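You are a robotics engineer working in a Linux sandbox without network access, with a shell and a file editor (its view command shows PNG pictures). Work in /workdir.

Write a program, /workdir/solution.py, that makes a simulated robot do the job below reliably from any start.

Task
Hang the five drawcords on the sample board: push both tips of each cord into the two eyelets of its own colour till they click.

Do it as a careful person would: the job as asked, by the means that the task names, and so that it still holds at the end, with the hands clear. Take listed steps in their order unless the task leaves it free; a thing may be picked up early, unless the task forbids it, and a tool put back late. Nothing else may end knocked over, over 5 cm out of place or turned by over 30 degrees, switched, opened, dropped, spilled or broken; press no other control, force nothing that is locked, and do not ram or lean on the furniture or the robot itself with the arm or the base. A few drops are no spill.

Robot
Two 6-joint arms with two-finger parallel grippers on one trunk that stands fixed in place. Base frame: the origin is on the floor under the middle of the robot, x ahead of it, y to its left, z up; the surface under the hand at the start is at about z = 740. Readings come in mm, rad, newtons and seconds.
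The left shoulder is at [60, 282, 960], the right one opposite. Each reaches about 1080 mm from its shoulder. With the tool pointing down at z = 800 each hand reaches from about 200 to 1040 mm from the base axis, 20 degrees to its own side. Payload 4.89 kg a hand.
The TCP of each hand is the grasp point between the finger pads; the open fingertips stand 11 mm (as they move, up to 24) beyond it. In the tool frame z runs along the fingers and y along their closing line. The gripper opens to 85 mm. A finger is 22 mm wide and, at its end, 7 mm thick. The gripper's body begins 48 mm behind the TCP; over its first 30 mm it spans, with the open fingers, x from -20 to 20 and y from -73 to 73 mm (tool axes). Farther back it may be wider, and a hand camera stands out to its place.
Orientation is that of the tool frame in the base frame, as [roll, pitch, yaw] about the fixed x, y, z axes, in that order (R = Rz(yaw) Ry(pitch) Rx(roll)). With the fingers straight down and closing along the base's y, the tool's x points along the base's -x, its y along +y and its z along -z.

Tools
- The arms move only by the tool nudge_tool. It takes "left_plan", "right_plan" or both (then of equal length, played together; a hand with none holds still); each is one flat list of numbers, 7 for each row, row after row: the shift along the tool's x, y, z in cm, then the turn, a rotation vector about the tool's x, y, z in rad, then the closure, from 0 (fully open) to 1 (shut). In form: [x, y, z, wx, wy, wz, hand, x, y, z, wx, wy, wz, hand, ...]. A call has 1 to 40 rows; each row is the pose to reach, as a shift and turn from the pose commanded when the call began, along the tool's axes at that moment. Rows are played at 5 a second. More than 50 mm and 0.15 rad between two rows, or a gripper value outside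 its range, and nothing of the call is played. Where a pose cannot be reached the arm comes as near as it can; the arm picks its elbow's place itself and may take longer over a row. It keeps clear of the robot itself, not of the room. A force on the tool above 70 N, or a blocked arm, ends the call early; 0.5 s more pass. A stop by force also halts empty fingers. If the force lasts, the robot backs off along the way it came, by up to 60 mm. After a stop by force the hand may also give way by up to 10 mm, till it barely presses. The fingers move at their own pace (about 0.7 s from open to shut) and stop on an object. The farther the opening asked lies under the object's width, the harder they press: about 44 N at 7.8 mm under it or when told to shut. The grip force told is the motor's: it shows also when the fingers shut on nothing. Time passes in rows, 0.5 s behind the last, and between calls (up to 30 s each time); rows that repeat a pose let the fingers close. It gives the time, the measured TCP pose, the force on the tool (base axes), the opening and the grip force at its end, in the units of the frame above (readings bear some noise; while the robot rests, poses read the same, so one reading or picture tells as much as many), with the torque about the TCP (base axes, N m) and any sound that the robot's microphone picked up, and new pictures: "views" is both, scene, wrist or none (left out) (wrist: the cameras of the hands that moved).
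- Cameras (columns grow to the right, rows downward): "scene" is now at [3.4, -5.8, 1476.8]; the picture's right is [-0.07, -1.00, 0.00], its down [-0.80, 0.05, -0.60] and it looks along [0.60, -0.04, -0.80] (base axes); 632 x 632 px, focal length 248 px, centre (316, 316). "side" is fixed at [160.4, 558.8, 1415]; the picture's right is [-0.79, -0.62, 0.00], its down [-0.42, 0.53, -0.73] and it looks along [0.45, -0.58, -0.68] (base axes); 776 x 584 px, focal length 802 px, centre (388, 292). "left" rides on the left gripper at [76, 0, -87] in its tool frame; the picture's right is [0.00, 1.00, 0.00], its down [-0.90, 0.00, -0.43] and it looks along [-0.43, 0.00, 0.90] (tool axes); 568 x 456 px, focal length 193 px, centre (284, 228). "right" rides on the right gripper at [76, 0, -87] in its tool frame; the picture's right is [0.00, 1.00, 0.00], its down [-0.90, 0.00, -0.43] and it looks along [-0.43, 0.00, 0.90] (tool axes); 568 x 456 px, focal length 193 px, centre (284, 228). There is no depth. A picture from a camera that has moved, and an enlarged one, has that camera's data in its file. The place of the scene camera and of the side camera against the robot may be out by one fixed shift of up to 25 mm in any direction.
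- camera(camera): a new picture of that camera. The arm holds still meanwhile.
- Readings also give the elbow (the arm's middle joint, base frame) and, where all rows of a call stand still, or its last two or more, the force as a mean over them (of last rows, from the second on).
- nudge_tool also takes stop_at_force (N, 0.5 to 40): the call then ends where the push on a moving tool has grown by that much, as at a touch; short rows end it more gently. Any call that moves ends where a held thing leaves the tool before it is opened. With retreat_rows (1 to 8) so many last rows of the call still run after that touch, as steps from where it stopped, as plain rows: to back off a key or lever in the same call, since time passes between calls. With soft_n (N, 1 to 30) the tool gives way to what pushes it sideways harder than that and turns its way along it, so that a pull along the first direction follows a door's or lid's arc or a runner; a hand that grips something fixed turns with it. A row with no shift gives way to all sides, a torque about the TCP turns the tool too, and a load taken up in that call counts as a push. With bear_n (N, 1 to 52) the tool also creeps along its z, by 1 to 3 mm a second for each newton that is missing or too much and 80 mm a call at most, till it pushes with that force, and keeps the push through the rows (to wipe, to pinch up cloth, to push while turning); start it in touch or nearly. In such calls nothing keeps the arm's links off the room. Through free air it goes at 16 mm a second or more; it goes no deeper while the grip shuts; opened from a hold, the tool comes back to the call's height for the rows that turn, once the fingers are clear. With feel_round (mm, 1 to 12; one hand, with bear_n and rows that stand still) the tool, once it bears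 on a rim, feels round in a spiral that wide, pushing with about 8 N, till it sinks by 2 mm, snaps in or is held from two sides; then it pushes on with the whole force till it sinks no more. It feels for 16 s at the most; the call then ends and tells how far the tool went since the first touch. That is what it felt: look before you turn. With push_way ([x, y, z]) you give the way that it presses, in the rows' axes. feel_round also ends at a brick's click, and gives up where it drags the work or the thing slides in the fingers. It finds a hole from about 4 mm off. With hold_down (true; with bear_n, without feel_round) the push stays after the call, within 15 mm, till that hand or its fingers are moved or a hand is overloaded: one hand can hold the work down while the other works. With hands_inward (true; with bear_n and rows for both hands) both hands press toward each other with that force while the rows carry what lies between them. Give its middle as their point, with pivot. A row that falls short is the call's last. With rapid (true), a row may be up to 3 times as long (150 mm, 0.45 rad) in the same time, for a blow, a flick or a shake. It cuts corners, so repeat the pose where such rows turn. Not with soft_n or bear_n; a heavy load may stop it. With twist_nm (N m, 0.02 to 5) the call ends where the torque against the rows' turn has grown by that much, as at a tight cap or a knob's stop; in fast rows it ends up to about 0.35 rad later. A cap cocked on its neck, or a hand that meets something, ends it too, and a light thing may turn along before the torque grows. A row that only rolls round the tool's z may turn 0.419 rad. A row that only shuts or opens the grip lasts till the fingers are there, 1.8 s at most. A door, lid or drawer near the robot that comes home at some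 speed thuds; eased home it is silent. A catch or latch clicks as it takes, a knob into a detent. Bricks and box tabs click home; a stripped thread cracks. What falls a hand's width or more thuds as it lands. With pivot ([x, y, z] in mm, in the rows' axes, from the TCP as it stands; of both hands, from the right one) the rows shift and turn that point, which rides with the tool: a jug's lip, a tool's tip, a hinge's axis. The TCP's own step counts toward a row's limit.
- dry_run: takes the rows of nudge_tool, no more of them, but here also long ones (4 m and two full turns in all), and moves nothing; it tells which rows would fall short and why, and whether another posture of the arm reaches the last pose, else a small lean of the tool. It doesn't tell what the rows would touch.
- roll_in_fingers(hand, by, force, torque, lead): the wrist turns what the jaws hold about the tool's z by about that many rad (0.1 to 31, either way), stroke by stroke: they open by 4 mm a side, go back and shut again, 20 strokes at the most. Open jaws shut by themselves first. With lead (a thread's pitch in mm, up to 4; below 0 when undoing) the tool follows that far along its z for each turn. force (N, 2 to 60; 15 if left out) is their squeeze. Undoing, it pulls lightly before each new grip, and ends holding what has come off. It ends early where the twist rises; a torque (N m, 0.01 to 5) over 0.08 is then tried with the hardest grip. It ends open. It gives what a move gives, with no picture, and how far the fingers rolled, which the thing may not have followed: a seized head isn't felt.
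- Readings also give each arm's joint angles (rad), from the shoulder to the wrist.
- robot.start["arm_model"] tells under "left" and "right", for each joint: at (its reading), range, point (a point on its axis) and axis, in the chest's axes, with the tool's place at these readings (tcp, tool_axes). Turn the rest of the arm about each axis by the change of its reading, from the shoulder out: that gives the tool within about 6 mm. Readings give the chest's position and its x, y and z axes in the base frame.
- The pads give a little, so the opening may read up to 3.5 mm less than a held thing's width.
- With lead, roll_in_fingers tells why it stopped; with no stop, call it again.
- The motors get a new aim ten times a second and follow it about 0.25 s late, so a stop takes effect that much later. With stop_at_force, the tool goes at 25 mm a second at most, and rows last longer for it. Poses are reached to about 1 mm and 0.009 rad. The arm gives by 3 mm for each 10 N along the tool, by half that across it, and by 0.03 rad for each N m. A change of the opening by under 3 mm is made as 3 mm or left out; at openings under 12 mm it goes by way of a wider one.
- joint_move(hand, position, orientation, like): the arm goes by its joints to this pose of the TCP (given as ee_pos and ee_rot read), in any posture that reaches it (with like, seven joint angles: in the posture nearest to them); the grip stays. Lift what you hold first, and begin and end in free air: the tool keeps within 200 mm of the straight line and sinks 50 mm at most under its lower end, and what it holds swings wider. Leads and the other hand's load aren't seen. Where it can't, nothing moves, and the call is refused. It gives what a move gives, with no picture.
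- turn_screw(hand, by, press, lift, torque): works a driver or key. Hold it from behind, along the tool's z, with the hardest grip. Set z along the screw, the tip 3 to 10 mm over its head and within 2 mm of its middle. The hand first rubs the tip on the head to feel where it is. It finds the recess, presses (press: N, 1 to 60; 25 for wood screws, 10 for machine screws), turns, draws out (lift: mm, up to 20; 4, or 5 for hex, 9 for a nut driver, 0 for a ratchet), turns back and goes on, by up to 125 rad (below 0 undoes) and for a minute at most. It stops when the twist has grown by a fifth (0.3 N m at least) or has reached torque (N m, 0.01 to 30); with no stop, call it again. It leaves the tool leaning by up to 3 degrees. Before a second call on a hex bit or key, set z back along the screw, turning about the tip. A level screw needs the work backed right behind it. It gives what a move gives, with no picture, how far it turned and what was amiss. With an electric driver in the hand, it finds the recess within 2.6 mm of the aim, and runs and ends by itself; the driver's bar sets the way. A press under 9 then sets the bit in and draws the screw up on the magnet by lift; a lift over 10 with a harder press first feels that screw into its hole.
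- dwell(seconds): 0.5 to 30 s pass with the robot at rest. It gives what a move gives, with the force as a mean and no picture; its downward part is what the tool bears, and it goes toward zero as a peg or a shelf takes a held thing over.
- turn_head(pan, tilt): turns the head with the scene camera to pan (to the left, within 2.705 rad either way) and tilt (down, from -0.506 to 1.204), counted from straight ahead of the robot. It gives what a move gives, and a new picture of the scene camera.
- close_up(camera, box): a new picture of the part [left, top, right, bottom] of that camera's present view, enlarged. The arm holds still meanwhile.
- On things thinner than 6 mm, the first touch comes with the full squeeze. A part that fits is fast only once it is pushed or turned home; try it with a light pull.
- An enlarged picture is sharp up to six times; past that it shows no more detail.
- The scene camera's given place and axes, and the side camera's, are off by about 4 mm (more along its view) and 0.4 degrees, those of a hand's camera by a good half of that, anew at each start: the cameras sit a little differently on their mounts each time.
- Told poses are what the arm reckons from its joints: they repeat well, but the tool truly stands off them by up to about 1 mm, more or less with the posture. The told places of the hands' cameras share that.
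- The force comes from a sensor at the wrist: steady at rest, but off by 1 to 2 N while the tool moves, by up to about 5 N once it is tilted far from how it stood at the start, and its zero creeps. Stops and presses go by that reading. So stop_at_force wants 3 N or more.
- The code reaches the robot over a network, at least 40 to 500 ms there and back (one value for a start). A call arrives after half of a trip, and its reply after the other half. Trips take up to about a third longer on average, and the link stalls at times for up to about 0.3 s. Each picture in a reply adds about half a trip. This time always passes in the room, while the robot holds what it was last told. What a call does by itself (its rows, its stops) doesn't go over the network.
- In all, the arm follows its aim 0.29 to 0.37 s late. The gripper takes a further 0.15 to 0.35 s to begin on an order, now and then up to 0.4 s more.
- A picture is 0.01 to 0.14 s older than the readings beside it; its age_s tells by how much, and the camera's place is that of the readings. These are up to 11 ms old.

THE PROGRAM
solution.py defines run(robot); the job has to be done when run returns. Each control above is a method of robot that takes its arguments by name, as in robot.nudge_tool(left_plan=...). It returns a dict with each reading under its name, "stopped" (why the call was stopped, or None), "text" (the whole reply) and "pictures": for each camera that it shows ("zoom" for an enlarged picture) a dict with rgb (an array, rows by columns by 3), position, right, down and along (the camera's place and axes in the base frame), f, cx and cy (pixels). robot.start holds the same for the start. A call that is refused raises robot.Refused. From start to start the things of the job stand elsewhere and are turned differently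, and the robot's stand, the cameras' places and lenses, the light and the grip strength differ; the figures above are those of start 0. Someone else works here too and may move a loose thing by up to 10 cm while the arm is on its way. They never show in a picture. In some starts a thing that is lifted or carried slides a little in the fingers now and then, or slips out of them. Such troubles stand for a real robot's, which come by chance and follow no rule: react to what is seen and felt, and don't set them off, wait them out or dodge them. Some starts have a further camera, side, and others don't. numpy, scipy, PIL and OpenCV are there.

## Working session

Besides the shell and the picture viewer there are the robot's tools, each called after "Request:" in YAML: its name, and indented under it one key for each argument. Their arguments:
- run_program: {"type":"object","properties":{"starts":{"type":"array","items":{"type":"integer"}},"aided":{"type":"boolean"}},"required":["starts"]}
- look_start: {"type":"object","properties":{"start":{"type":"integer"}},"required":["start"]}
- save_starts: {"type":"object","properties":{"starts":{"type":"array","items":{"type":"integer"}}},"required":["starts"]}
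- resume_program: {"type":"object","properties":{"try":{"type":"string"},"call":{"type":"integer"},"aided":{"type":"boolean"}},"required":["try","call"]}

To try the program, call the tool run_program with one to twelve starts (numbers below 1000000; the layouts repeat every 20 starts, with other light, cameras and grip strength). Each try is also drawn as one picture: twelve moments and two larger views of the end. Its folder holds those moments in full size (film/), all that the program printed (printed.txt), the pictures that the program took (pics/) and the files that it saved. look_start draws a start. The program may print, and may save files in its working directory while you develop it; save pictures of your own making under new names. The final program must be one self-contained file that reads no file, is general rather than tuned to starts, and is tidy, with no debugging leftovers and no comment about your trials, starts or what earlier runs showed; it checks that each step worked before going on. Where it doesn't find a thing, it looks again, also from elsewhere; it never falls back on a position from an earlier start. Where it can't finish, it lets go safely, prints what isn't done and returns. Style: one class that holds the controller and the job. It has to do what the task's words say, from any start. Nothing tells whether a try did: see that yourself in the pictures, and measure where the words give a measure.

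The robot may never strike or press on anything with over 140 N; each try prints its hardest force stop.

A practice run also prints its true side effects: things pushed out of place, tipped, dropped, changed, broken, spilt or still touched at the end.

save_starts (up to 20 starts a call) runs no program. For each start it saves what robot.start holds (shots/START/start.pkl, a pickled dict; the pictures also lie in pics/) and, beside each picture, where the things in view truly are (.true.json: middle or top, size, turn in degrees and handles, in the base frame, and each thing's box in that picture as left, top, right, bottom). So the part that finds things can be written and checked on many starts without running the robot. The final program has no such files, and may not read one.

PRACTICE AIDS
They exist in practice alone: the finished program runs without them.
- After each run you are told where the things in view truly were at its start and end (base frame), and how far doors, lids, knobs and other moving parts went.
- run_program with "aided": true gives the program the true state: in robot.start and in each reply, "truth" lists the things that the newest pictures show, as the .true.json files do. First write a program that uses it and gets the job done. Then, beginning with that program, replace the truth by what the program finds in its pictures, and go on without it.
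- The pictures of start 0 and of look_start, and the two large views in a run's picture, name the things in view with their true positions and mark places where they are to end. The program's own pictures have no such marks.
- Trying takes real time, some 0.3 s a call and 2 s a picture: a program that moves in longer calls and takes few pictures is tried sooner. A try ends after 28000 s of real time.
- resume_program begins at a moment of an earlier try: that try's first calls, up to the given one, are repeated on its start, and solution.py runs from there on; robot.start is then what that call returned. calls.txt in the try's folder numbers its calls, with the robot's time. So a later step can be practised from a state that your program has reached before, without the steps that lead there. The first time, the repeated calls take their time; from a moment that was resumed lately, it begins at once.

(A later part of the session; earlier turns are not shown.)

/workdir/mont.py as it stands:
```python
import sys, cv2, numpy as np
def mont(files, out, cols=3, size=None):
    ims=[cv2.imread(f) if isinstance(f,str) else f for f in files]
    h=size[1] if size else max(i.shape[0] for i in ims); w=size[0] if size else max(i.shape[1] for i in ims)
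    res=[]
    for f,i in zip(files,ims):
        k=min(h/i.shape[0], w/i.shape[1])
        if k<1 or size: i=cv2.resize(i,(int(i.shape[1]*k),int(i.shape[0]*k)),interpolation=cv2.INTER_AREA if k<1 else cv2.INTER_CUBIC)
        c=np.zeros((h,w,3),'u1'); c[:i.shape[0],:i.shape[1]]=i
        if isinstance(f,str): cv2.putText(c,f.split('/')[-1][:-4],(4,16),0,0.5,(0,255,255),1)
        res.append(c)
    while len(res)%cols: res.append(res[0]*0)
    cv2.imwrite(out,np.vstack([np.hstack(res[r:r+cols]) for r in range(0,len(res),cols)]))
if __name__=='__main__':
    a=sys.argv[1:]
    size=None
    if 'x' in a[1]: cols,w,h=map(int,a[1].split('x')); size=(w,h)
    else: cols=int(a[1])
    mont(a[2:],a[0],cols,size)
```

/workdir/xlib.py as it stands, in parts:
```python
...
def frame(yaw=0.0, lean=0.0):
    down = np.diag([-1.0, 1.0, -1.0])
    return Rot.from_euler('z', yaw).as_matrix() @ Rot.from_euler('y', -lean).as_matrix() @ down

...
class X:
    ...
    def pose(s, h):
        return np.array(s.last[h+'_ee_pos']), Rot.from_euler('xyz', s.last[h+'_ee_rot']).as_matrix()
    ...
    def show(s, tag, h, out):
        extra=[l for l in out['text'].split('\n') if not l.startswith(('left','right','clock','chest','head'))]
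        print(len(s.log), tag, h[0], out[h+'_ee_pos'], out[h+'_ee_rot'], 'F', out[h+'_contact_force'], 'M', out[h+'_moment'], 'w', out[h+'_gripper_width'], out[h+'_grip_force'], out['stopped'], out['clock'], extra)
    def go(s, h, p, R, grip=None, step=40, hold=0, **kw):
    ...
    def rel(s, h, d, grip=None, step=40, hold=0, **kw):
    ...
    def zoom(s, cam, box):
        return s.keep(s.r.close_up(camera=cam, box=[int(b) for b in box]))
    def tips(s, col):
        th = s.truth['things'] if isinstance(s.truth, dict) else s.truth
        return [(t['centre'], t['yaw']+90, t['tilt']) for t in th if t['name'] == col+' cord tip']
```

Request:
run_program:
  starts: [0]
  aided: true

```text
start 0: the program ran to its end; ended at 27 s after 17 calls; force stops 0; side effects: red drawcord left is still touched; picture: runs/003_start0/film.png
truly, at the start (base frame, mm): red drawcord middle [566.0, 104.0, 743.0]; red cord tip middle [655.0, 109.0, 746.0], turned -101.0 degrees; red cord tip middle [647.0, 68.0, 746.0], turned -101.0 degrees; yellow drawcord middle [564.0, 246.0, 743.0]; yellow cord tip middle [654.0, 247.0, 746.0], turned -106.0 degrees; yellow cord tip middle [643.0, 207.0, 746.0], turned -106.0 degrees; blue drawcord middle [496.0, -127.0, 743.0]; blue cord tip middle [574.0, -85.0, 746.0], turned -75.0 degrees; blue cord tip middle [585.0, -125.0, 746.0], turned -75.0 degrees; white drawcord middle [560.0, -23.0, 743.0]; white cord tip middle [640.0, 15.0, 746.0], turned -78.0 degrees; white cord tip middle [649.0, -26.0, 746.0], turned -78.0 degrees; black drawcord middle [573.0, -237.0, 743.0]; black cord tip middle [656.0, -204.0, 746.0], turned -82.0 degrees; black cord tip middle [662.0, -245.0, 746.0], turned -82.0 degrees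; large lock housing middle [685.0, 374.0, 766.0], turned -90.0 degrees
truly, at the end (base frame, mm): red drawcord middle [578.0, 147.0, 760.0]; red cord tip middle [669.0, 173.0, 793.0], turned -90.0 degrees; red cord tip middle [644.0, 70.0, 746.0], turned -124.0 degrees; yellow drawcord middle [564.0, 246.0, 743.0]; yellow cord tip middle [654.0, 247.0, 746.0], turned -106.0 degrees; yellow cord tip middle [643.0, 207.0, 746.0], turned -106.0 degrees; blue drawcord middle [496.0, -127.0, 743.0]; blue cord tip middle [574.0, -85.0, 746.0], turned -75.0 degrees; blue cord tip middle [585.0, -125.0, 746.0], turned -75.0 degrees; white drawcord middle [560.0, -23.0, 743.0]; white cord tip middle [640.0, 15.0, 746.0], turned -78.0 degrees; white cord tip middle [649.0, -26.0, 746.0], turned -78.0 degrees; black drawcord middle [573.0, -237.0, 743.0]; black cord tip middle [656.0, -204.0, 746.0], turned -82.0 degrees; black cord tip middle [662.0, -245.0, 746.0], turned -82.0 degrees; large lock spring middle [500.0, 290.0, 763.0], turned -90.0 degrees
1 go [ 450  450 1080] l [449.7, 450.0, 1079.9] [-3.138, 0.003, 3.141] F [-0.3, -0.4, 0.4] M [0.07, -0.03, 0.0] w 85.3 0.1 None 2.0 []
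2 go [616.7 110.6 900. ] r [617.7, 110.1, 900.4] [3.136, 0.002, 2.948] F [0.1, -0.1, 0.1] M [0.01, 0.02, 0.0] w 27.7 0.1 None 5.7 []
3 go [646.7 110.6 790. ] r [645.8, 109.5, 789.6] [-3.138, 0.002, 2.948] F [0.0, 0.0, 0.1] M [-0.01, 0.0, 0.02] w 27.7 0.0 None 7.3 []
4 go [646.7 110.6 755. ] r [647.0, 110.5, 764.1] [-3.138, -0.005, 2.957] F [-0.2, -0.2, 1.4] M [-0.02, 0.01, 0.01] w 27.7 0.0 stopped in row 17 (right hand): the force on the tool changed by as much as was asked; the commanded pose now lies on the row's line, as far along as the tool got 11.4 ["stopped in row 17 (right hand): the force on the tool changed by as much as was asked; the commanded pose now lies on the row's line, as far along as the tool got"]
5 rel [0, 0, 0] r [646.4, 111.5, 764.0] [-3.138, -0.003, 2.955] F [0.6, -1.4, 2.6] M [0.07, -0.09, -0.02] w 27.7 0.0 None 13.9 []
6 rel [0, 0, 1] r [646.2, 111.6, 764.0] [-3.137, -0.007, 2.957] F [-0.1, 0.0, 0.7] M [0.0, 0.01, 0.02] w 27.7 0.1 None 15.5 []
7 rel [0, 0, 1] r [646.4, 111.4, 764.9] [-3.137, -0.005, 2.957] F [0.0, 0.0, 0.1] M [0.0, 0.01, 0.01] w 27.7 0.1 None 17.1 []
8 rel [0, 0, 1] r [646.4, 111.4, 766.3] [-3.137, -0.005, 2.957] F [0.0, -0.1, -0.2] M [0.03, 0.01, 0.02] w 27.7 0.1 None 18.6 []
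10 rel [0, 0, 0] r [646.4, 111.4, 766.3] [-3.137, -0.005, 2.957] F [-0.2, -0.1, 0.2] M [0.03, -0.01, 0.01] w 11.9 43.6 None 20.7 []
[([655.0, 110.0, 746.0], -11.0, 90), ([647.0, 68.0, 746.0], -11.0, 90)]
12 rel [-20, 0, 50] r [626.1, 111.4, 816.4] [-3.136, -0.007, 2.957] F [-0.2, 0.0, -0.4] M [-0.01, -0.03, -0.01] w 11.9 43.8 None 22.5 []
[([635.0, 109.0, 796.0], -11.0, 90), ([645.0, 65.0, 746.0], -9.0, 88)]
14 go [652.5 173.5 812. ] r [652.3, 173.1, 812.4] [-3.14, 0.0, 3.134] F [0.0, -0.4, 0.0] M [0.06, 0.0, -0.01] w 11.9 43.9 None 24.6 []
[([661.0, 173.0, 792.0], 0.0, 90), ([644.0, 69.0, 746.0], -32.0, 90)]
[([662.0, 172.0, 793.0], 0.0, 90), ([644.0, 69.0, 746.0], -32.0, 90)]
16 rel [7, 0, 0] r [660.5, 173.3, 812.9] [3.141, 0.0, 3.134] F [-0.3, -0.3, 0.2] M [0.03, -0.04, 0.02] w 11.9 43.8 None 26.5 []
[([669.0, 173.0, 793.0], 0.0, 90), ([644.0, 70.0, 746.0], -34.0, 90)]
```

```bash
cd /workdir/runs/003_start0/pics; ls *.png | tr '\n' ' '; python3 ../../../mont.py ../../../view/m.png 3x568x456 $(ls *zoom.png) $(ls *side.png | tail -1)
```

```text
000_left.png 000_right.png 000_scene.png 000_side.png 012_zoom.png 014_zoom.png 015_right.png 017_zoom.png 018_right.png 018_scene.png 019_zoom.png 020_right.png 021_zoom.png 
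```

View /workdir/view/m.png

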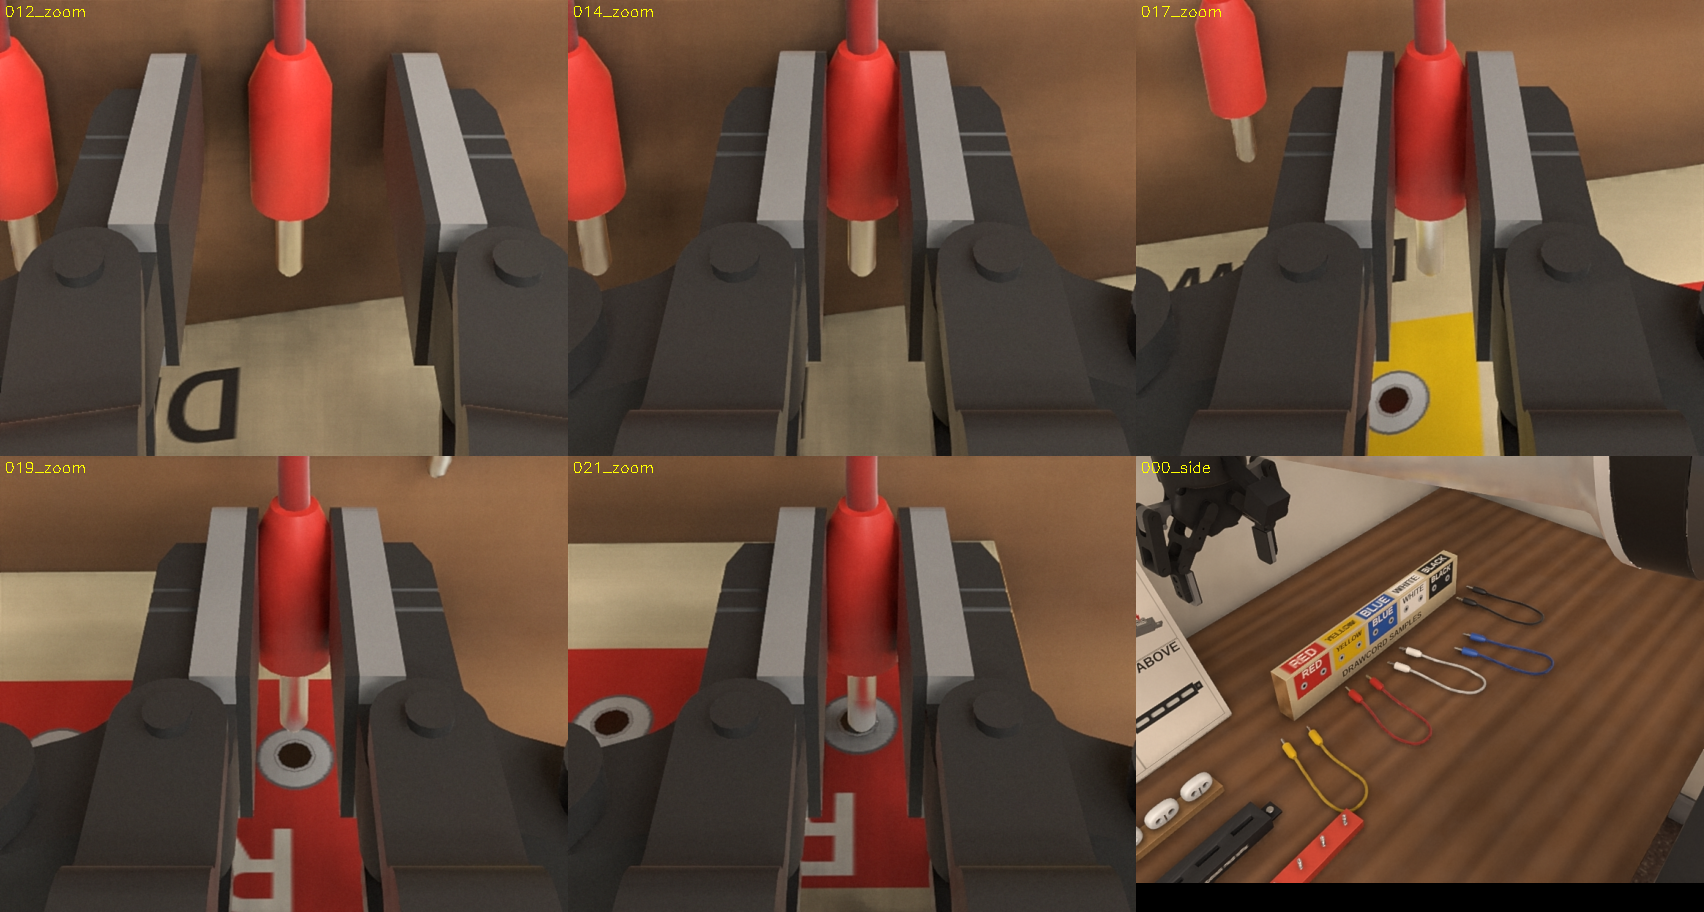

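```bash
cd /workdir; cat > solution.py <<'EOF'
import sys; sys.path.insert(0,'/workdir')
from xlib import *
def run(robot):
    x = X(robot); x.grip['right']=1
    x.rel('right', [0,0,0], hold=1)
    for i in range(12):
        o = x.rel('right', [2,0,0], hold=2)
        if i%3==1: x.zoom('right', [244, 245, 324, 325]); print(x.tips('red'))
        if abs(o['right_contact_force'][0])>45: break
    x.zoom('right', [244, 245, 324, 325]); print(x.tips('red'))
    pickle.dump(x.log, open('log.pkl', 'wb'))
EOF
```

```text
(no output)
```

Request:
resume_program:
  try: "003_start0"
  call: 16
  aided: true

```text
start 0: the program ran to its end; ended at 50 s after 18 calls; force stops 0; side effects: red drawcord left is still touched; picture: runs/004_start0/film.png
truly, at the start (base frame, mm): red drawcord middle [566.0, 104.0, 743.0]; red cord tip middle [655.0, 109.0, 746.0], turned -101.0 degrees; red cord tip middle [647.0, 68.0, 746.0], turned -101.0 degrees; yellow drawcord middle [564.0, 246.0, 743.0]; yellow cord tip middle [654.0, 247.0, 746.0], turned -106.0 degrees; yellow cord tip middle [643.0, 207.0, 746.0], turned -106.0 degrees; blue drawcord middle [496.0, -127.0, 743.0]; blue cord tip middle [574.0, -85.0, 746.0], turned -75.0 degrees; blue cord tip middle [585.0, -125.0, 746.0], turned -75.0 degrees; white drawcord middle [560.0, -23.0, 743.0]; white cord tip middle [640.0, 15.0, 746.0], turned -78.0 degrees; white cord tip middle [649.0, -26.0, 746.0], turned -78.0 degrees; black drawcord middle [573.0, -237.0, 743.0]; black cord tip middle [656.0, -204.0, 746.0], turned -82.0 degrees; black cord tip middle [662.0, -245.0, 746.0], turned -82.0 degrees; large lock housing middle [685.0, 374.0, 766.0], turned -90.0 degrees
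truly, at the end (base frame, mm): red drawcord middle [588.0, 153.0, 760.0]; red cord tip middle [684.0, 172.0, 792.0], turned -90.0 degrees; red cord tip middle [645.0, 70.0, 746.0], turned -130.0 degrees; yellow drawcord middle [564.0, 246.0, 743.0]; yellow cord tip middle [654.0, 247.0, 746.0], turned -106.0 degrees; yellow cord tip middle [643.0, 207.0, 746.0], turned -106.0 degrees; blue drawcord middle [496.0, -127.0, 743.0]; blue cord tip middle [574.0, -85.0, 746.0], turned -75.0 degrees; blue cord tip middle [585.0, -125.0, 746.0], turned -75.0 degrees; white drawcord middle [560.0, -23.0, 743.0]; white cord tip middle [640.0, 15.0, 746.0], turned -78.0 degrees; white cord tip middle [649.0, -26.0, 746.0], turned -78.0 degrees; black drawcord middle [573.0, -237.0, 743.0]; black cord tip middle [656.0, -204.0, 746.0], turned -82.0 degrees; black cord tip middle [662.0, -245.0, 746.0], turned -82.0 degrees; large lock housing middle [685.0, 374.0, 766.0], turned -90.0 degrees
1 rel [0, 0, 0] r [660.1, 173.3, 812.8] [-3.141, 0.0, 3.135] F [-0.3, -0.1, 0.0] M [0.01, -0.05, 0.02] w 11.9 43.5 None 28.1 []
2 rel [2, 0, 0] r [662.0, 173.2, 812.4] [-3.14, 0.0, 3.133] F [-0.6, -0.5, -0.8] M [-0.02, 0.01, 0.0] w 11.9 43.2 None 29.7 []
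3 rel [2, 0, 0] r [663.8, 172.8, 811.9] [-3.14, -0.002, 3.133] F [-1.4, -0.9, -1.2] M [-0.02, 0.04, -0.02] w 11.9 44.2 None 31.2 []
[([673.0, 173.0, 792.0], -1.0, 90), ([644.0, 70.0, 746.0], -35.0, 90)]
5 rel [2, 0, 0] r [665.2, 172.7, 811.8] [3.138, 0.002, 3.138] F [-3.9, -3.2, -1.6] M [-0.06, 0.09, -0.08] w 11.9 44.0 None 33.3 []
6 rel [2, 0, 0] r [667.9, 172.7, 811.8] [3.138, 0.004, 3.138] F [-2.8, -3.1, -2.3] M [-0.04, 0.09, -0.07] w 11.9 43.9 None 34.9 []
7 rel [2, 0, 0] r [668.8, 172.6, 811.7] [3.14, 0.002, 3.138] F [-4.3, -3.6, -1.5] M [-0.05, 0.11, -0.08] w 11.9 43.4 None 36.5 []
[([677.0, 172.0, 792.0], 0.0, 90), ([645.0, 70.0, 746.0], -37.0, 90)]
9 rel [2, 0, 0] r [669.8, 172.9, 812.2] [3.14, 0.0, 3.138] F [-6.5, -3.7, -1.3] M [-0.05, 0.12, -0.11] w 11.9 43.8 None 38.5 []
10 rel [2, 0, 0] r [670.7, 172.6, 811.9] [3.14, -0.004, 3.138] F [-9.4, -4.3, -0.9] M [-0.07, 0.15, -0.11] w 11.9 43.7 None 40.1 []
11 rel [2, 0, 0] r [673.0, 172.8, 812.0] [3.14, -0.004, 3.138] F [-8.9, -4.6, -1.8] M [-0.06, 0.14, -0.1] w 11.9 43.9 None 41.7 []
[([682.0, 172.0, 792.0], 0.0, 90), ([645.0, 70.0, 746.0], -39.0, 90)]
13 rel [2, 0, 0] r [675.2, 172.6, 811.9] [3.14, -0.002, 3.138] F [-8.9, -4.8, -1.7] M [-0.06, 0.15, -0.09] w 11.9 43.3 None 43.7 ['heard: snap']
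14 rel [2, 0, 0] r [675.4, 172.6, 811.9] [3.141, -0.007, 3.14] F [-14.6, -5.7, -0.1] M [-0.11, 0.17, -0.08] w 11.9 44.1 None 45.3 []
15 rel [2, 0, 0] r [675.4, 172.7, 812.0] [-3.14, -0.009, 3.14] F [-20.5, -7.0, 2.8] M [-0.13, 0.21, -0.06] w 11.9 43.8 None 46.9 []
[([684.0, 172.0, 792.0], 0.0, 90), ([645.0, 70.0, 746.0], -40.0, 90)]
17 rel [2, 0, 0] r [675.6, 172.7, 811.9] [-3.14, -0.014, 3.14] F [-26.2, -8.5, 3.5] M [-0.15, 0.33, -0.09] w 11.9 44.2 None 49.0 []
[([684.0, 172.0, 792.0], 0.0, 90), ([645.0, 70.0, 746.0], -40.0, 90)]
```

```bash
cd /workdir; cat > solution.py <<'EOF'
import sys; sys.path.insert(0,'/workdir')
from xlib import *
def run(robot):
    x = X(robot); x.grip['right']=1
    x.rel('right', [-8,0,0], hold=1)
    for i in range(10):
        o = x.rel('right', [-2,0,0], hold=2)
    x.zoom('right', [244, 245, 324, 325]); print(x.tips('red'))
    x.go('right', [657, 172.5, 812], frame(0))
    R = x.pose('right')[1]
    for dy, dz in [(1,0),(1.5,0),(2,0),(3,0),(0,-2),(0,2)]:
        print('offset', dy, dz)
        x.go('right', [655, 172+dy, 811.5+dz], frame(0), hold=1)
        x.rel('right', [14,0,0], step=2, stop_at_force=6)
        x.zoom('right', [244, 245, 324, 325]); print(x.tips('red'))
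        x.rel('right', [-14,0,0], step=4)
    pickle.dump(x.log, open('log.pkl', 'wb'))
EOF
cat runs/004_start0/calls.txt | tail -20 | tr '\n' ';'
```

```text
15 25.2 s close_up;16 26.5 s nudge_tool;17 28.1 s nudge_tool;18 29.7 s nudge_tool;19 31.2 s nudge_tool;20 31.6 s close_up;21 33.3 s nudge_tool;22 34.9 s nudge_tool;23 36.5 s nudge_tool;24 36.8 s close_up;25 38.5 s nudge_tool;26 40.1 s nudge_tool;27 41.7 s nudge_tool;28 42.0 s close_up;29 43.7 s nudge_tool;30 45.3 s nudge_tool;31 46.9 s nudge_tool;32 47.2 s close_up;33 49.0 s nudge_tool;34 49.4 s close_up;
```

Request:
resume_program:
  try: "004_start0"
  call: 33
  aided: true

```text
start 0: the program ran to its end; ended at 103 s after 37 calls; force stops 0; side effects: red drawcord left is still touched; picture: runs/005_start0/film.png
truly, at the start (base frame, mm): red drawcord middle [566.0, 104.0, 743.0]; red cord tip middle [655.0, 109.0, 746.0], turned -101.0 degrees; red cord tip middle [647.0, 68.0, 746.0], turned -101.0 degrees; yellow drawcord middle [564.0, 246.0, 743.0]; yellow cord tip middle [654.0, 247.0, 746.0], turned -106.0 degrees; yellow cord tip middle [643.0, 207.0, 746.0], turned -106.0 degrees; blue drawcord middle [496.0, -127.0, 743.0]; blue cord tip middle [574.0, -85.0, 746.0], turned -75.0 degrees; blue cord tip middle [585.0, -125.0, 746.0], turned -75.0 degrees; white drawcord middle [560.0, -23.0, 743.0]; white cord tip middle [640.0, 15.0, 746.0], turned -78.0 degrees; white cord tip middle [649.0, -26.0, 746.0], turned -78.0 degrees; black drawcord middle [573.0, -237.0, 743.0]; black cord tip middle [656.0, -204.0, 746.0], turned -82.0 degrees; black cord tip middle [662.0, -245.0, 746.0], turned -82.0 degrees; large lock housing middle [685.0, 374.0, 766.0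], turned -90.0 degrees
truly, at the end (base frame, mm): red drawcord middle [574.0, 151.0, 760.0]; red cord tip middle [664.0, 172.0, 793.0], turned -90.0 degrees; red cord tip middle [643.0, 80.0, 746.0], turned -123.0 degrees; yellow drawcord middle [564.0, 246.0, 743.0]; yellow cord tip middle [654.0, 247.0, 746.0], turned -106.0 degrees; yellow cord tip middle [643.0, 207.0, 746.0], turned -106.0 degrees; blue drawcord middle [496.0, -127.0, 743.0]; blue cord tip middle [574.0, -85.0, 746.0], turned -75.0 degrees; blue cord tip middle [585.0, -125.0, 746.0], turned -75.0 degrees; white drawcord middle [560.0, -23.0, 743.0]; white cord tip middle [640.0, 15.0, 746.0], turned -78.0 degrees; white cord tip middle [649.0, -26.0, 746.0], turned -78.0 degrees; black drawcord middle [573.0, -237.0, 743.0]; black cord tip middle [656.0, -204.0, 746.0], turned -82.0 degrees; black cord tip middle [662.0, -245.0, 746.0], turned -82.0 degrees; large lock spring middle [500.0, 290.0, 763.0], turned -90.0 degrees
11.7] [3.14, 0.004, 3.138] F [-0.2, 0.0, -0.1] M [0.0, -0.02, 0.01] w 11.9 43.5 None 81.0 []
23 rel [14, 0, 0] r [668.4, 173.1, 811.5] [-3.14, 0.001, 3.137] F [-3.4, -3.2, 1.1] M [-0.03, -0.05, -0.07] w 11.9 44.2 None 83.4 []
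[([677.0, 173.0, 792.0], 0.0, 91), ([643.0, 76.0, 746.0], -36.0, 90)]
25 rel [-14, 0, 0] r [654.9, 173.8, 811.3] [3.14, 0.004, 3.138] F [0.1, -0.1, 0.3] M [0.02, 0.03, 0.01] w 11.9 44.0 None 85.7 []
offset 3 0
26 go [655.  175.  811.5] r [654.7, 174.9, 811.3] [3.14, 0.003, -3.136] F [0.2, 0.0, 0.1] M [0.0, 0.04, 0.01] w 11.9 43.7 None 87.1 []
27 rel [14, 0, 0] r [660.6, 174.4, 811.8] [-3.14, 0.0, -3.138] F [-0.4, -0.2, -0.2] M [-0.02, -0.03, 0.0] w 11.9 43.5 stopped in row 5 (right hand): the force on the tool changed by as much as was asked; the commanded pose now lies on the row's line, as far along as the tool got 89.0 ["stopped in row 5 (right hand): the force on the tool changed by as much as was asked; the commanded pose now lies on the row's line, as far along as the tool got"]
[([669.0, 174.0, 792.0], 0.0, 91), ([643.0, 77.0, 746.0], -33.0, 90)]
29 rel [-14, 0, 0] r [646.6, 175.5, 811.8] [-3.14, 0.0, -3.138] F [0.0, -0.3, -0.2] M [0.05, 0.01, 0.0] w 11.9 43.8 None 91.2 []
offset 0 -2
30 go [655.  172.  809.5] r [655.0, 171.6, 808.7] [-3.14, 0.0, -3.138] F [-0.1, -0.2, 0.2] M [0.02, 0.02, 0.02] w 11.9 43.7 None 92.6 []
31 rel [14, 0, 0] r [660.7, 171.6, 809.5] [-3.14, 0.0, -3.138] F [-0.6, -0.2, -0.1] M [0.02, 0.02, 0.01] w 11.9 44.0 stopped in row 6 (right hand): the force on the tool changed by as much as was asked; the commanded pose now lies on the row's line, as far along as the tool got 94.6 ["stopped in row 6 (right hand): the force on the tool changed by as much as was asked; the commanded pose now lies on the row's line, as far along as the tool got"]
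[([669.0, 171.0, 790.0], 0.0, 91), ([642.0, 79.0, 746.0], -31.0, 90)]
33 rel [-14, 0, 0] r [646.8, 171.7, 809.7] [-3.14, 0.0, -3.138] F [0.1, -0.1, 0.0] M [0.04, 0.01, -0.01] w 11.9 43.7 None 96.9 []
offset 0 2
34 go [655.  172.  813.5] r [654.5, 171.9, 813.0] [-3.14, 0.0, 3.137] F [-0.3, 0.2, 0.0] M [-0.04, -0.03, 0.01] w 11.9 43.6 None 98.2 []
35 rel [14, 0, 0] r [667.6, 172.9, 811.8] [-3.14, -0.005, 3.138] F [-2.8, 1.1, -0.6] M [-0.01, 0.1, 0.04] w 11.9 43.6 None 100.6 []
[([676.0, 172.0, 792.0], 0.0, 90), ([643.0, 80.0, 746.0], -35.0, 90)]
37 rel [-14, 0, 0] r [655.1, 172.2, 813.3] [-3.14, 0.0, 3.136] F [0.2, 0.4, -0.1] M [-0.06, 0.01, 0.01] w 11.9 43.8 None 102.9 []
```

```bash
cd /workdir; head -32 runs/005_start0/printed.txt | sed 's/stopped in row.*got [0-9]/STOP /' | cut -c1-170
```

```text
1 rel [-8, 0, 0] r [675.2, 172.7, 811.7] [3.136, 0.0, 3.14] F [-3.9, -1.9, -1.5] M [-0.03, 0.13, -0.01] w 11.9 43.7 None 50.4 []
2 rel [-2, 0, 0] r [675.1, 172.7, 811.7] [3.138, 0.003, 3.138] F [2.5, 0.0, -3.7] M [0.0, -0.03, 0.02] w 11.9 43.6 None 52.0 []
3 rel [-2, 0, 0] r [675.0, 172.7, 811.6] [3.136, 0.009, 3.14] F [8.1, 0.9, -4.4] M [0.05, -0.07, 0.03] w 11.9 44.8 None 53.6 []
4 rel [-2, 0, 0] r [673.3, 172.4, 811.5] [3.136, 0.009, 3.138] F [8.1, 0.8, -4.2] M [0.02, -0.1, 0.03] w 11.9 44.0 None 55.2 []
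5 rel [-2, 0, 0] r [671.7, 172.6, 811.5] [3.136, 0.009, 3.138] F [8.7, 0.3, -4.1] M [0.09, -0.02, 0.03] w 11.9 43.9 None 56.7 []
6 rel [-2, 0, 0] r [667.7, 172.6, 811.5] [3.14, 0.005, 3.136] F [2.9, -2.3, -3.1] M [0.0, 0.03, -0.06] w 11.9 43.2 None 58.3 []
7 rel [-2, 0, 0] r [664.4, 172.9, 811.7] [3.14, 0.004, 3.136] F [0.9, -2.5, -2.4] M [-0.03, 0.07, -0.07] w 11.9 44.0 None 59.9 ['heard: pop']
8 rel [-2, 0, 0] r [662.4, 173.0, 812.0] [3.138, 0.002, 3.138] F [-0.1, -1.3, -1.9] M [0.04, 0.11, -0.02] w 11.9 43.9 None 61.5 []
9 rel [-2, 0, 0] r [659.7, 173.2, 812.3] [3.138, 0.004, 3.138] F [0.1, 0.0, -0.2] M [0.01, 0.01, -0.01] w 11.9 43.7 None 63.1 []
10 rel [-2, 0, 0] r [657.4, 173.2, 812.1] [3.138, 0.004, 3.138] F [0.4, -0.1, -0.2] M [0.03, 0.06, 0.0] w 11.9 43.9 None 64.7 []
11 rel [-2, 0, 0] r [655.7, 173.1, 812.0] [3.138, 0.004, 3.138] F [0.8, 0.2, -0.1] M [-0.03, 0.12, 0.01] w 11.9 43.6 None 66.3 []
[([665.0, 173.0, 792.0], 0.0, 91), ([644.0, 72.0, 746.0], -35.0, 90)]
13 go [657.  172.5 812. ] r [656.8, 172.9, 812.0] [3.138, 0.004, 3.138] F [0.4, 0.2, 0.1] M [-0.02, 0.05, 0.01] w 11.9 43.2 None 68.0 []
offset 1 0
14 go [655.  173.  811.5] r [656.0, 173.2, 812.0] [-3.136, -0.005, 3.138] F [0.4, 0.0, 0.2] M [-0.01, 0.05, 0.01] w 11.9 43.6 None 69.4 []
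15 rel [14, 0, 0] r [668.6, 172.7, 812.0] [-3.138, -0.007, 3.14] F [-3.3, 0.2, 0.5] M [0.0, -0.03, 0.02] w 11.9 43.7 None 71.8 []
[([677.0, 172.0, 792.0], 0.0, 90), ([644.0, 72.0, 746.0], -36.0, 90)]
17 rel [-14, 0, 0] r [654.9, 172.6, 811.5] [-3.136, -0.004, -3.136] F [0.1, -0.2, 0.2] M [0.03, 0.02, 0.01] w 11.9 43.7 None 74.0 []
offset 1.5 0
18 go [655.  173.5 811.5] r [655.1, 173.3, 811.8] [3.138, -0.004, 3.14] F [0.0, 0.4, -0.1] M [-0.04, 0.01, 0.02] w 11.9 43.5 None 75.4 []
19 rel [14, 0, 0] r [662.5, 173.3, 811.8] [3.141, -0.005, 3.136] F [-0.3, -2.2, 0.3] M [-0.02, 0.0, -0.07] w 11.9 43.3 STOP 7.4 ["stopped in row 6 (right hand): the force
[([671.0, 173.0, 792.0], 0.0, 90), ([644.0, 73.0, 746.0], -35.0, 90)]
21 rel [-14, 0, 0] r [648.0, 173.9, 811.7] [3.14, -0.003, 3.138] F [0.1, 0.0, -0.5] M [0.0, 0.03, 0.01] w 11.9 44.0 None 79.6 []
offset 2 0
22 go [655.  174.  811.5] r [654.8, 172.9, 811.7] [3.14, 0.004, 3.138] F [-0.2, 0.0, -0.1] M [0.0, -0.02, 0.01] w 11.9 43.5 None 81.0 []
23 rel [14, 0, 0] r [668.4, 173.1, 811.5] [-3.14, 0.001, 3.137] F [-3.4, -3.2, 1.1] M [-0.03, -0.05, -0.07] w 11.9 44.2 None 83.4 []
[([677.0, 173.0, 792.0], 0.0, 91), ([643.0, 76.0, 746.0], -36.0, 90)]
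25 rel [-14, 0, 0] r [654.9, 173.8, 811.3] [3.14, 0.004, 3.138] F [0.1, -0.1, 0.3] M [0.02, 0.03, 0.01] w 11.9 44.0 None 85.7 []
offset 3 0
26 go [655.  175.  811.5] r [654.7, 174.9, 811.3] [3.14, 0.003, -3.136] F [0.2, 0.0, 0.1] M [0.0, 0.04, 0.01] w 11.9 43.7 None 87.1 []
27 rel [14, 0, 0] r [660.6, 174.4, 811.8] [-3.14, 0.0, -3.138] F [-0.4, -0.2, -0.2] M [-0.02, -0.03, 0.0] w 11.9 43.5 STOP 9.0 ["stopped in row 5 (right hand): the force 
[([669.0, 174.0, 792.0], 0.0, 91), ([643.0, 77.0, 746.0], -33.0, 90)]
```

```bash
cd /workdir; sed -i "s/out\['stopped'\], out\['clock'\], extra)/'STOP' if out['stopped'] else '', out['clock'], [e[:60] for e in extra])/" xlib.py; cat > solution.py <<'EOF'
import sys; sys.path.insert(0,'/workdir')
from xlib import *
def run(robot):
    t0=time.time()
    x = X(robot); x.grip['right']=1
    def look():
        x.zoom('scene', [215, 255, 395, 435])
    x.rel('right', [-7,0,0], hold=1)
    x.rel('right', [0,0,0], grip=0.75)
    x.rel('right', [-10,0,60])
    x.go('right', [600,-150,950], frame(0)); look(); print(x.tips('red'))
    a = np.array([np.cos(-0.7), np.sin(-0.7), 0])
    # blue loop: drag
    x.go('right', [448,-141,800], frame(0.26+1.57), grip=0.75)
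    x.go('right', [448,-141,765.3], frame(0.26+1.57), step=10)
    x.zoom('right', [214, 220, 354, 340])
    x.rel('right', [0,0,0], grip=1)
    x.rel('right', [0,0,10])
    x.go('right', [300,-141,775], frame(1.57), step=15)
    x.rel('right', [0,0,-8]); x.rel('right', [0,0,0], grip=0.75); x.rel('right', [0,0,100]);  look(); print(x.tips('blue'))
    # white loop: lift and lay
    x.go('right', [509,-33,860], frame(0.21+1.57), grip=0.75)
    x.go('right', [509,-33,765.3], frame(0.21+1.57), step=10)
    x.rel('right', [0,0,0], grip=1)
    x.go('right', [560,-33,950], frame(1.57), step=15); look(); print(x.tips('white'))
    x.go('right', [450,0,950], frame(1.57), step=15)
    x.go('right', [450,0,905], frame(1.57), step=15); look(); print(x.tips('white'))
    x.go('right', [380,0,850], frame(1.57), step=10); look(); print(x.tips('white'))
    x.go('right', [310,0,767], frame(1.57), step=10)
    x.rel('right', [0,0,0], grip=0.75); x.rel('right', [0,0,100]); x.go('right', [500,-250,1000], frame(0)); look(); print(x.tips('white'))
    print('real', time.time()-t0)
EOF
```

```text
(no output)
```

Request:
resume_program:
  try: "004_start0"
  call: 33
  aided: true

```text
start 0: the program ran to its end; ended at 105 s after 30 calls; force stops 0; side effects: none; picture: runs/006_start0/film.png
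truly, at the start (base frame, mm): red drawcord middle [566.0, 104.0, 743.0]; red cord tip middle [655.0, 109.0, 746.0], turned -101.0 degrees; red cord tip middle [647.0, 68.0, 746.0], turned -101.0 degrees; yellow drawcord middle [564.0, 246.0, 743.0]; yellow cord tip middle [654.0, 247.0, 746.0], turned -106.0 degrees; yellow cord tip middle [643.0, 207.0, 746.0], turned -106.0 degrees; blue drawcord middle [496.0, -127.0, 743.0]; blue cord tip middle [574.0, -85.0, 746.0], turned -75.0 degrees; blue cord tip middle [585.0, -125.0, 746.0], turned -75.0 degrees; white drawcord middle [560.0, -23.0, 743.0]; white cord tip middle [640.0, 15.0, 746.0], turned -78.0 degrees; white cord tip middle [649.0, -26.0, 746.0], turned -78.0 degrees; black drawcord middle [573.0, -237.0, 743.0]; black cord tip middle [656.0, -204.0, 746.0], turned -82.0 degrees; black cord tip middle [662.0, -245.0, 746.0], turned -82.0 degrees; large lock housing middle [685.0, 374.0, 766.0], turned -90.0 degrees
truly, at the end (base frame, mm): red drawcord middle [588.0, 153.0, 760.0]; red cord tip middle [684.0, 172.0, 792.0], turned -90.0 degrees; red cord tip middle [645.0, 70.0, 746.0], turned -130.0 degrees; yellow drawcord middle [564.0, 246.0, 743.0]; yellow cord tip middle [654.0, 247.0, 746.0], turned -106.0 degrees; yellow cord tip middle [643.0, 207.0, 746.0], turned -106.0 degrees; blue drawcord middle [349.0, -137.0, 743.0]; blue cord tip middle [429.0, -78.0, 746.0], turned -72.0 degrees; blue cord tip middle [438.0, -186.0, 746.0], turned -100.0 degrees; white drawcord middle [357.0, 0.0, 743.0]; white cord tip middle [438.0, 67.0, 746.0], turned -71.0 degrees; white cord tip middle [441.0, -63.0, 746.0], turned -105.0 degrees; black drawcord middle [573.0, -237.0, 743.0]; black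 cord tip middle [656.0, -204.0, 746.0], turned -82.0 degrees; black cord tip middle [662.0, -245.0, 746.0], turned -82.0 degrees; large lock plunger middle [500.0, 491.0, 760.0], turned -90.0 degrees
, -141.3, 765.7] [3.14, 0.002, -1.318] F [0.0, 0.3, 0.2] M [0.0, 0.06, 0.01] w 3.2 44.1  65.8 []
10 rel [0, 0, 10] r [447.2, -141.3, 776.2] [3.14, 0.002, -1.318] F [0.1, 0.1, -0.2] M [-0.01, 0.03, 0.0] w 3.2 43.6  67.0 []
11 go [ 300 -141  775] r [300.1, -141.5, 774.7] [3.137, 0.002, -1.564] F [0.2, 0.2, 0.0] M [-0.02, 0.03, 0.02] w 3.2 44.1  70.0 []
12 rel [0, 0, -8] r [300.0, -141.6, 766.4] [-3.14, 0.0, -1.564] F [0.2, 0.3, 0.4] M [-0.03, 0.03, 0.03] w 3.2 43.2  71.2 []
13 rel [0, 0, 0] r [299.9, -141.5, 766.4] [-3.14, 0.0, -1.564] F [0.1, 0.0, 0.2] M [0.01, 0.03, 0.01] w 21.2 0.2  72.8 []
14 rel [0, 0, 100] r [300.5, -141.7, 866.6] [-3.138, 0.002, -1.564] F [-0.1, 0.3, 0.2] M [-0.06, -0.01, 0.0] w 21.2 0.0  74.3 []
[([429.0, -78.0, 746.0], 18.0, 90), ([438.0, -186.0, 746.0], -10.0, 90)]
16 go [509 -33 860] r [509.6, -32.9, 858.9] [3.135, -0.005, -1.364] F [0.1, -0.2, -0.4] M [0.01, 0.01, 0.0] w 21.2 0.0  77.0 []
17 go [509.  -33.  765.3] r [509.1, -33.1, 764.8] [-3.136, 0.002, -1.367] F [-0.3, 0.0, 0.5] M [0.01, -0.05, 0.02] w 21.2 0.0  80.0 []
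18 rel [0, 0, 0] r [509.0, -33.1, 764.7] [-3.136, 0.002, -1.367] F [-0.1, 0.3, 0.6] M [0.01, -0.02, 0.02] w 3.6 43.8  81.5 []
19 go [560 -33 950] r [560.8, -32.6, 950.5] [3.138, -0.005, -1.567] F [-0.5, 0.0, -0.3] M [-0.01, -0.02, -0.01] w 3.6 44.1  85.1 []
[([571.0, 14.0, 795.0], 1.0, 9), ([571.0, -79.0, 793.0], 0.0, 9)]
21 go [450   0 950] r [450.0, 0.2, 949.3] [3.14, 0.002, -1.567] F [0.1, -0.2, -0.2] M [0.04, 0.02, 0.0] w 3.6 44.4  88.2 []
22 go [450   0 905] r [449.6, -0.1, 905.4] [3.14, 0.002, -1.576] F [0.1, 0.4, 1.1] M [-0.06, 0.02, 0.02] w 3.6 43.8  89.8 []
[([447.0, 52.0, 760.0], -1.0, 14), ([446.0, -49.0, 760.0], 2.0, 16)]
24 go [380   0 850] r [380.6, -0.3, 849.9] [3.14, 0.002, -1.576] F [-0.1, -0.1, 0.0] M [0.02, -0.01, 0.02] w 3.6 44.0  93.1 []
[([478.0, 70.0, 750.0], 16.0, 64), ([482.0, -63.0, 750.0], -12.0, 66)]
26 go [310   0 767] r [309.7, -0.0, 767.2] [-3.136, 0.0, -1.569] F [0.1, -0.1, 0.3] M [0.02, 0.0, 0.01] w 3.6 44.4  96.8 []
27 rel [0, 0, 0] r [309.7, -0.2, 767.1] [-3.138, 0.0, -1.569] F [0.3, 0.0, 0.3] M [0.0, 0.05, 0.01] w 21.6 0.0  98.3 []
28 rel [0, 0, 100] r [309.6, -0.3, 866.6] [-3.138, 0.0, -1.569] F [0.1, 0.2, -0.4] M [-0.03, 0.02, 0.0] w 21.6 0.1  100.1 []
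29 go [ 500 -250 1000] r [500.4, -249.1, 1001.3] [-3.136, 0.0, -3.138] F [-0.4, 0.4, 0.4] M [-0.07, -0.04, 0.01] w 21.6 0.0  103.9 []
[([438.0, 67.0, 746.0], 19.0, 90), ([441.0, -63.0, 746.0], -15.0, 90)]
real 68.6201274394989
```

```bash
cd /workdir/runs/006_start0/pics; ls *.png | tr '\n' ' '; python3 ../../../mont.py ../../../view/m.png 4x500x500 $(ls *zoom.png | tail -7) ; grep -v '^[0-9]* \(go\|rel\)' ../printed.txt; grep 'w [0-9]\.' ../printed.txt | cut -c1-170
```

```text
051_zoom.png 055_zoom.png 064_zoom.png 071_zoom.png 074_zoom.png 077_zoom.png 084_zoom.png [([684.0, 172.0, 792.0], 0.0, 91), ([645.0, 70.0, 746.0], -40.0, 90)]
[([429.0, -78.0, 746.0], 18.0, 90), ([438.0, -186.0, 746.0], -10.0, 90)]
[([571.0, 14.0, 795.0], 1.0, 9), ([571.0, -79.0, 793.0], 0.0, 9)]
[([447.0, 52.0, 760.0], -1.0, 14), ([446.0, -49.0, 760.0], 2.0, 16)]
[([478.0, 70.0, 750.0], 16.0, 64), ([482.0, -63.0, 750.0], -12.0, 66)]
[([438.0, 67.0, 746.0], 19.0, 90), ([441.0, -63.0, 746.0], -15.0, 90)]
real 68.6201274394989
9 rel [0, 0, 0] r [447.4, -141.3, 765.7] [3.14, 0.002, -1.318] F [0.0, 0.3, 0.2] M [0.0, 0.06, 0.01] w 3.2 44.1  65.8 []
10 rel [0, 0, 10] r [447.2, -141.3, 776.2] [3.14, 0.002, -1.318] F [0.1, 0.1, -0.2] M [-0.01, 0.03, 0.0] w 3.2 43.6  67.0 []
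11 go [ 300 -141  775] r [300.1, -141.5, 774.7] [3.137, 0.002, -1.564] F [0.2, 0.2, 0.0] M [-0.02, 0.03, 0.02] w 3.2 44.1  70.0 []
12 rel [0, 0, -8] r [300.0, -141.6, 766.4] [-3.14, 0.0, -1.564] F [0.2, 0.3, 0.4] M [-0.03, 0.03, 0.03] w 3.2 43.2  71.2 []
18 rel [0, 0, 0] r [509.0, -33.1, 764.7] [-3.136, 0.002, -1.367] F [-0.1, 0.3, 0.6] M [0.01, -0.02, 0.02] w 3.6 43.8  81.5 []
19 go [560 -33 950] r [560.8, -32.6, 950.5] [3.138, -0.005, -1.567] F [-0.5, 0.0, -0.3] M [-0.01, -0.02, -0.01] w 3.6 44.1  85.1 []
21 go [450   0 950] r [450.0, 0.2, 949.3] [3.14, 0.002, -1.567] F [0.1, -0.2, -0.2] M [0.04, 0.02, 0.0] w 3.6 44.4  88.2 []
22 go [450   0 905] r [449.6, -0.1, 905.4] [3.14, 0.002, -1.576] F [0.1, 0.4, 1.1] M [-0.06, 0.02, 0.02] w 3.6 43.8  89.8 []
24 go [380   0 850] r [380.6, -0.3, 849.9] [3.14, 0.002, -1.576] F [-0.1, -0.1, 0.0] M [0.02, -0.01, 0.02] w 3.6 44.0  93.1 []
26 go [310   0 767] r [309.7, -0.0, 767.2] [-3.136, 0.0, -1.569] F [0.1, -0.1, 0.3] M [0.02, 0.0, 0.01] w 3.6 44.4  96.8 []
```

View /workdir/view/m.png

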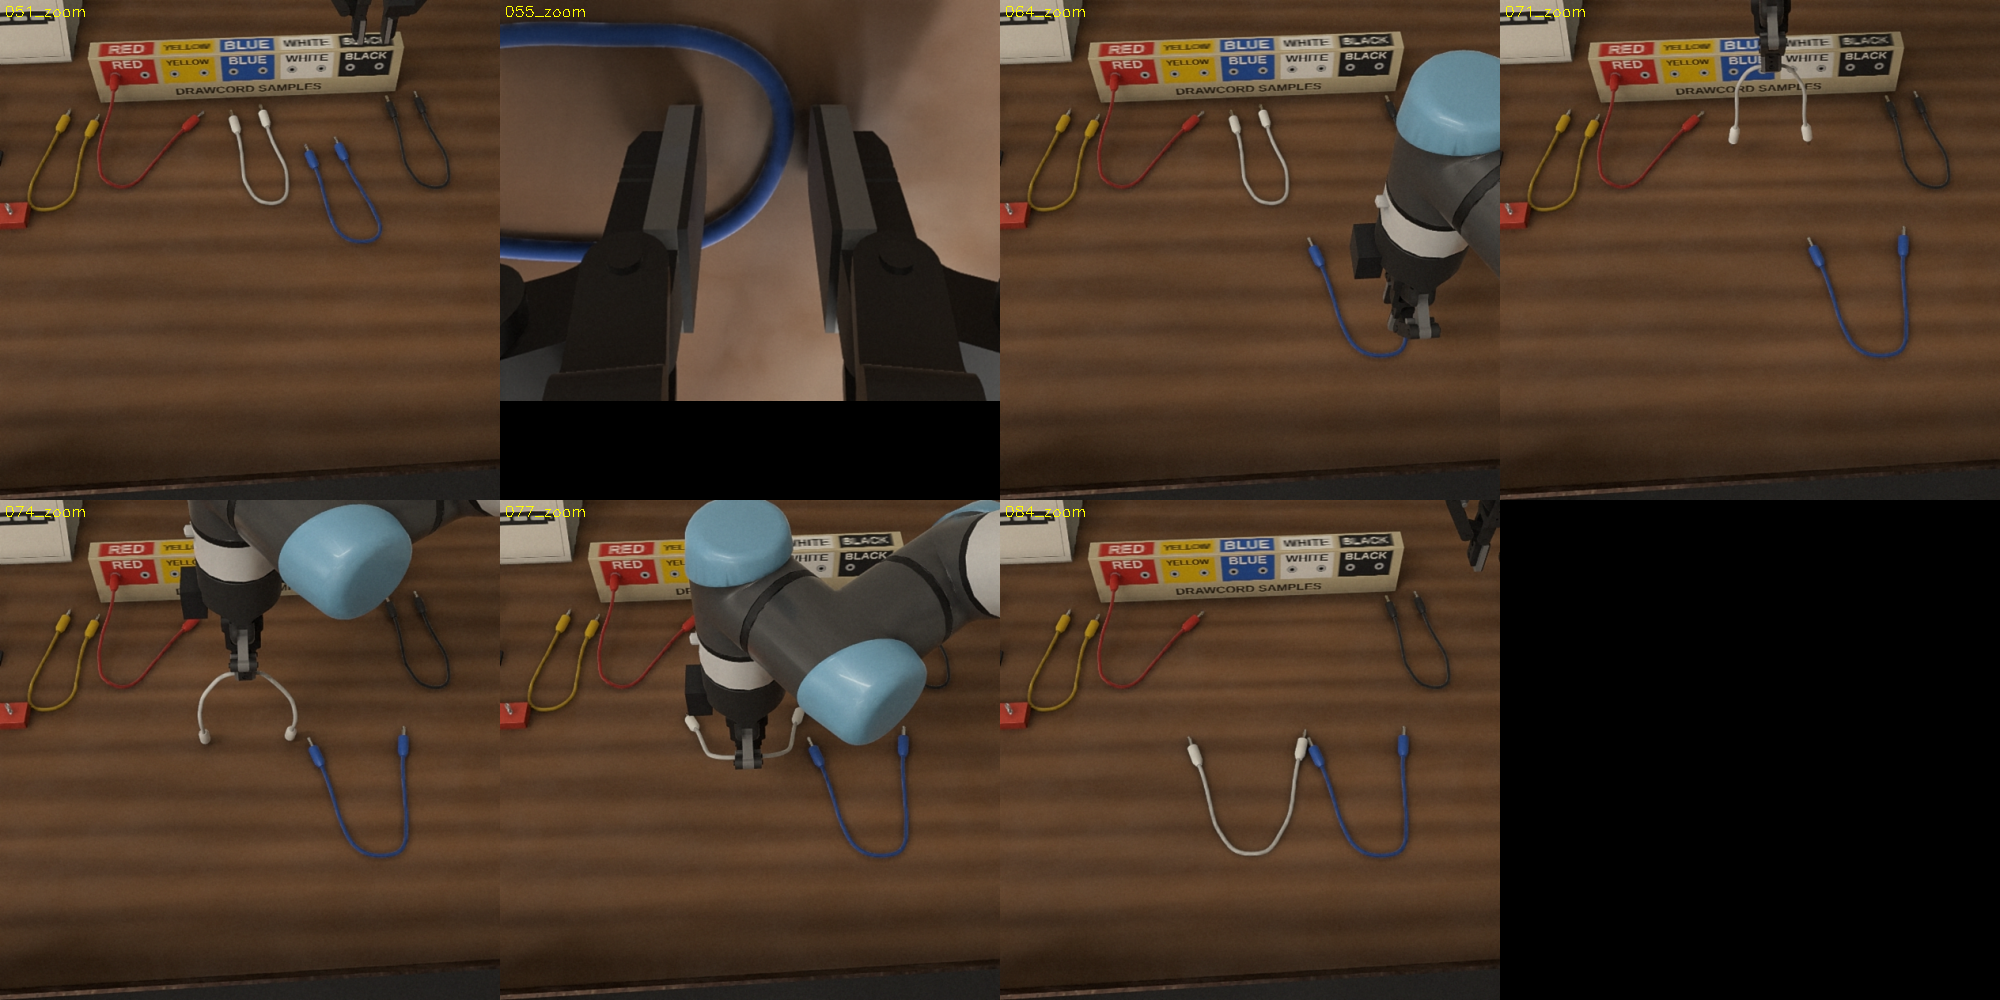

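```bash
cd /workdir; cat > solution.py <<'EOF'
import sys; sys.path.insert(0,'/workdir')
from xlib import *
def run(robot):
    t0=time.time()
    x = X(robot); x.grip['right']=1
    x.rel('right', [-10,0,0])
    for i in range(6):
        x.rel('right', [5,0,0]); x.rel('right', [-5,0,0])
    for i in range(3):
        x.rel('right', [0,0.5,0])
    for i in range(3):
        x.rel('right', [0,0,0.5])
    for dy, dz in [(2.5,0),(-1,-3),(-2.5,2.5)]:
        print('offset', dy, dz)
        x.go('right', [656, 172+dy, 811.7+dz], frame(0), hold=1)
        x.rel('right', [0,0,0], hold=2, bear_n=18, feel_round=4, push_way=[-1,0,0])
        print(x.last['text'][:300].split('clock')[0], [l for l in x.last['text'].split('\n') if not l.startswith(('left','right_','clock','chest','head'))])
        x.zoom('right', [244, 245, 324, 325]); print(x.tips('red'))
        x.rel('right', [-26,0,0], step=4)
    def dry(h, p, R):
        p0,R0=x.pose(h)
        d=R0.T@(np.array(p)-p0); w=Rot.from_matrix(R0.T@R).as_rotvec()
        o=robot.dry_run(**{h+'_plan':[float(a) for a in list(d/10)+list(w)+[x.grip[h]]]})
        print(h,p,{k:v for k,v in o.items() if k not in ('truth','pictures')})
    dry('right',[230,-100,765],frame(0))
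    dry('right',[230,0,765],frame(1.57))
    dry('right',[230,-330,765],frame(1.57))
    dry('right',[900,-60,765],frame(0))
    dry('right',[960,-60,765],frame(0))
    dry('left',[250,200,765],frame(0))
    dry('left',[250,450,765],frame(0))
    print('real', time.time()-t0)
EOF
```

```text
(no output)
```

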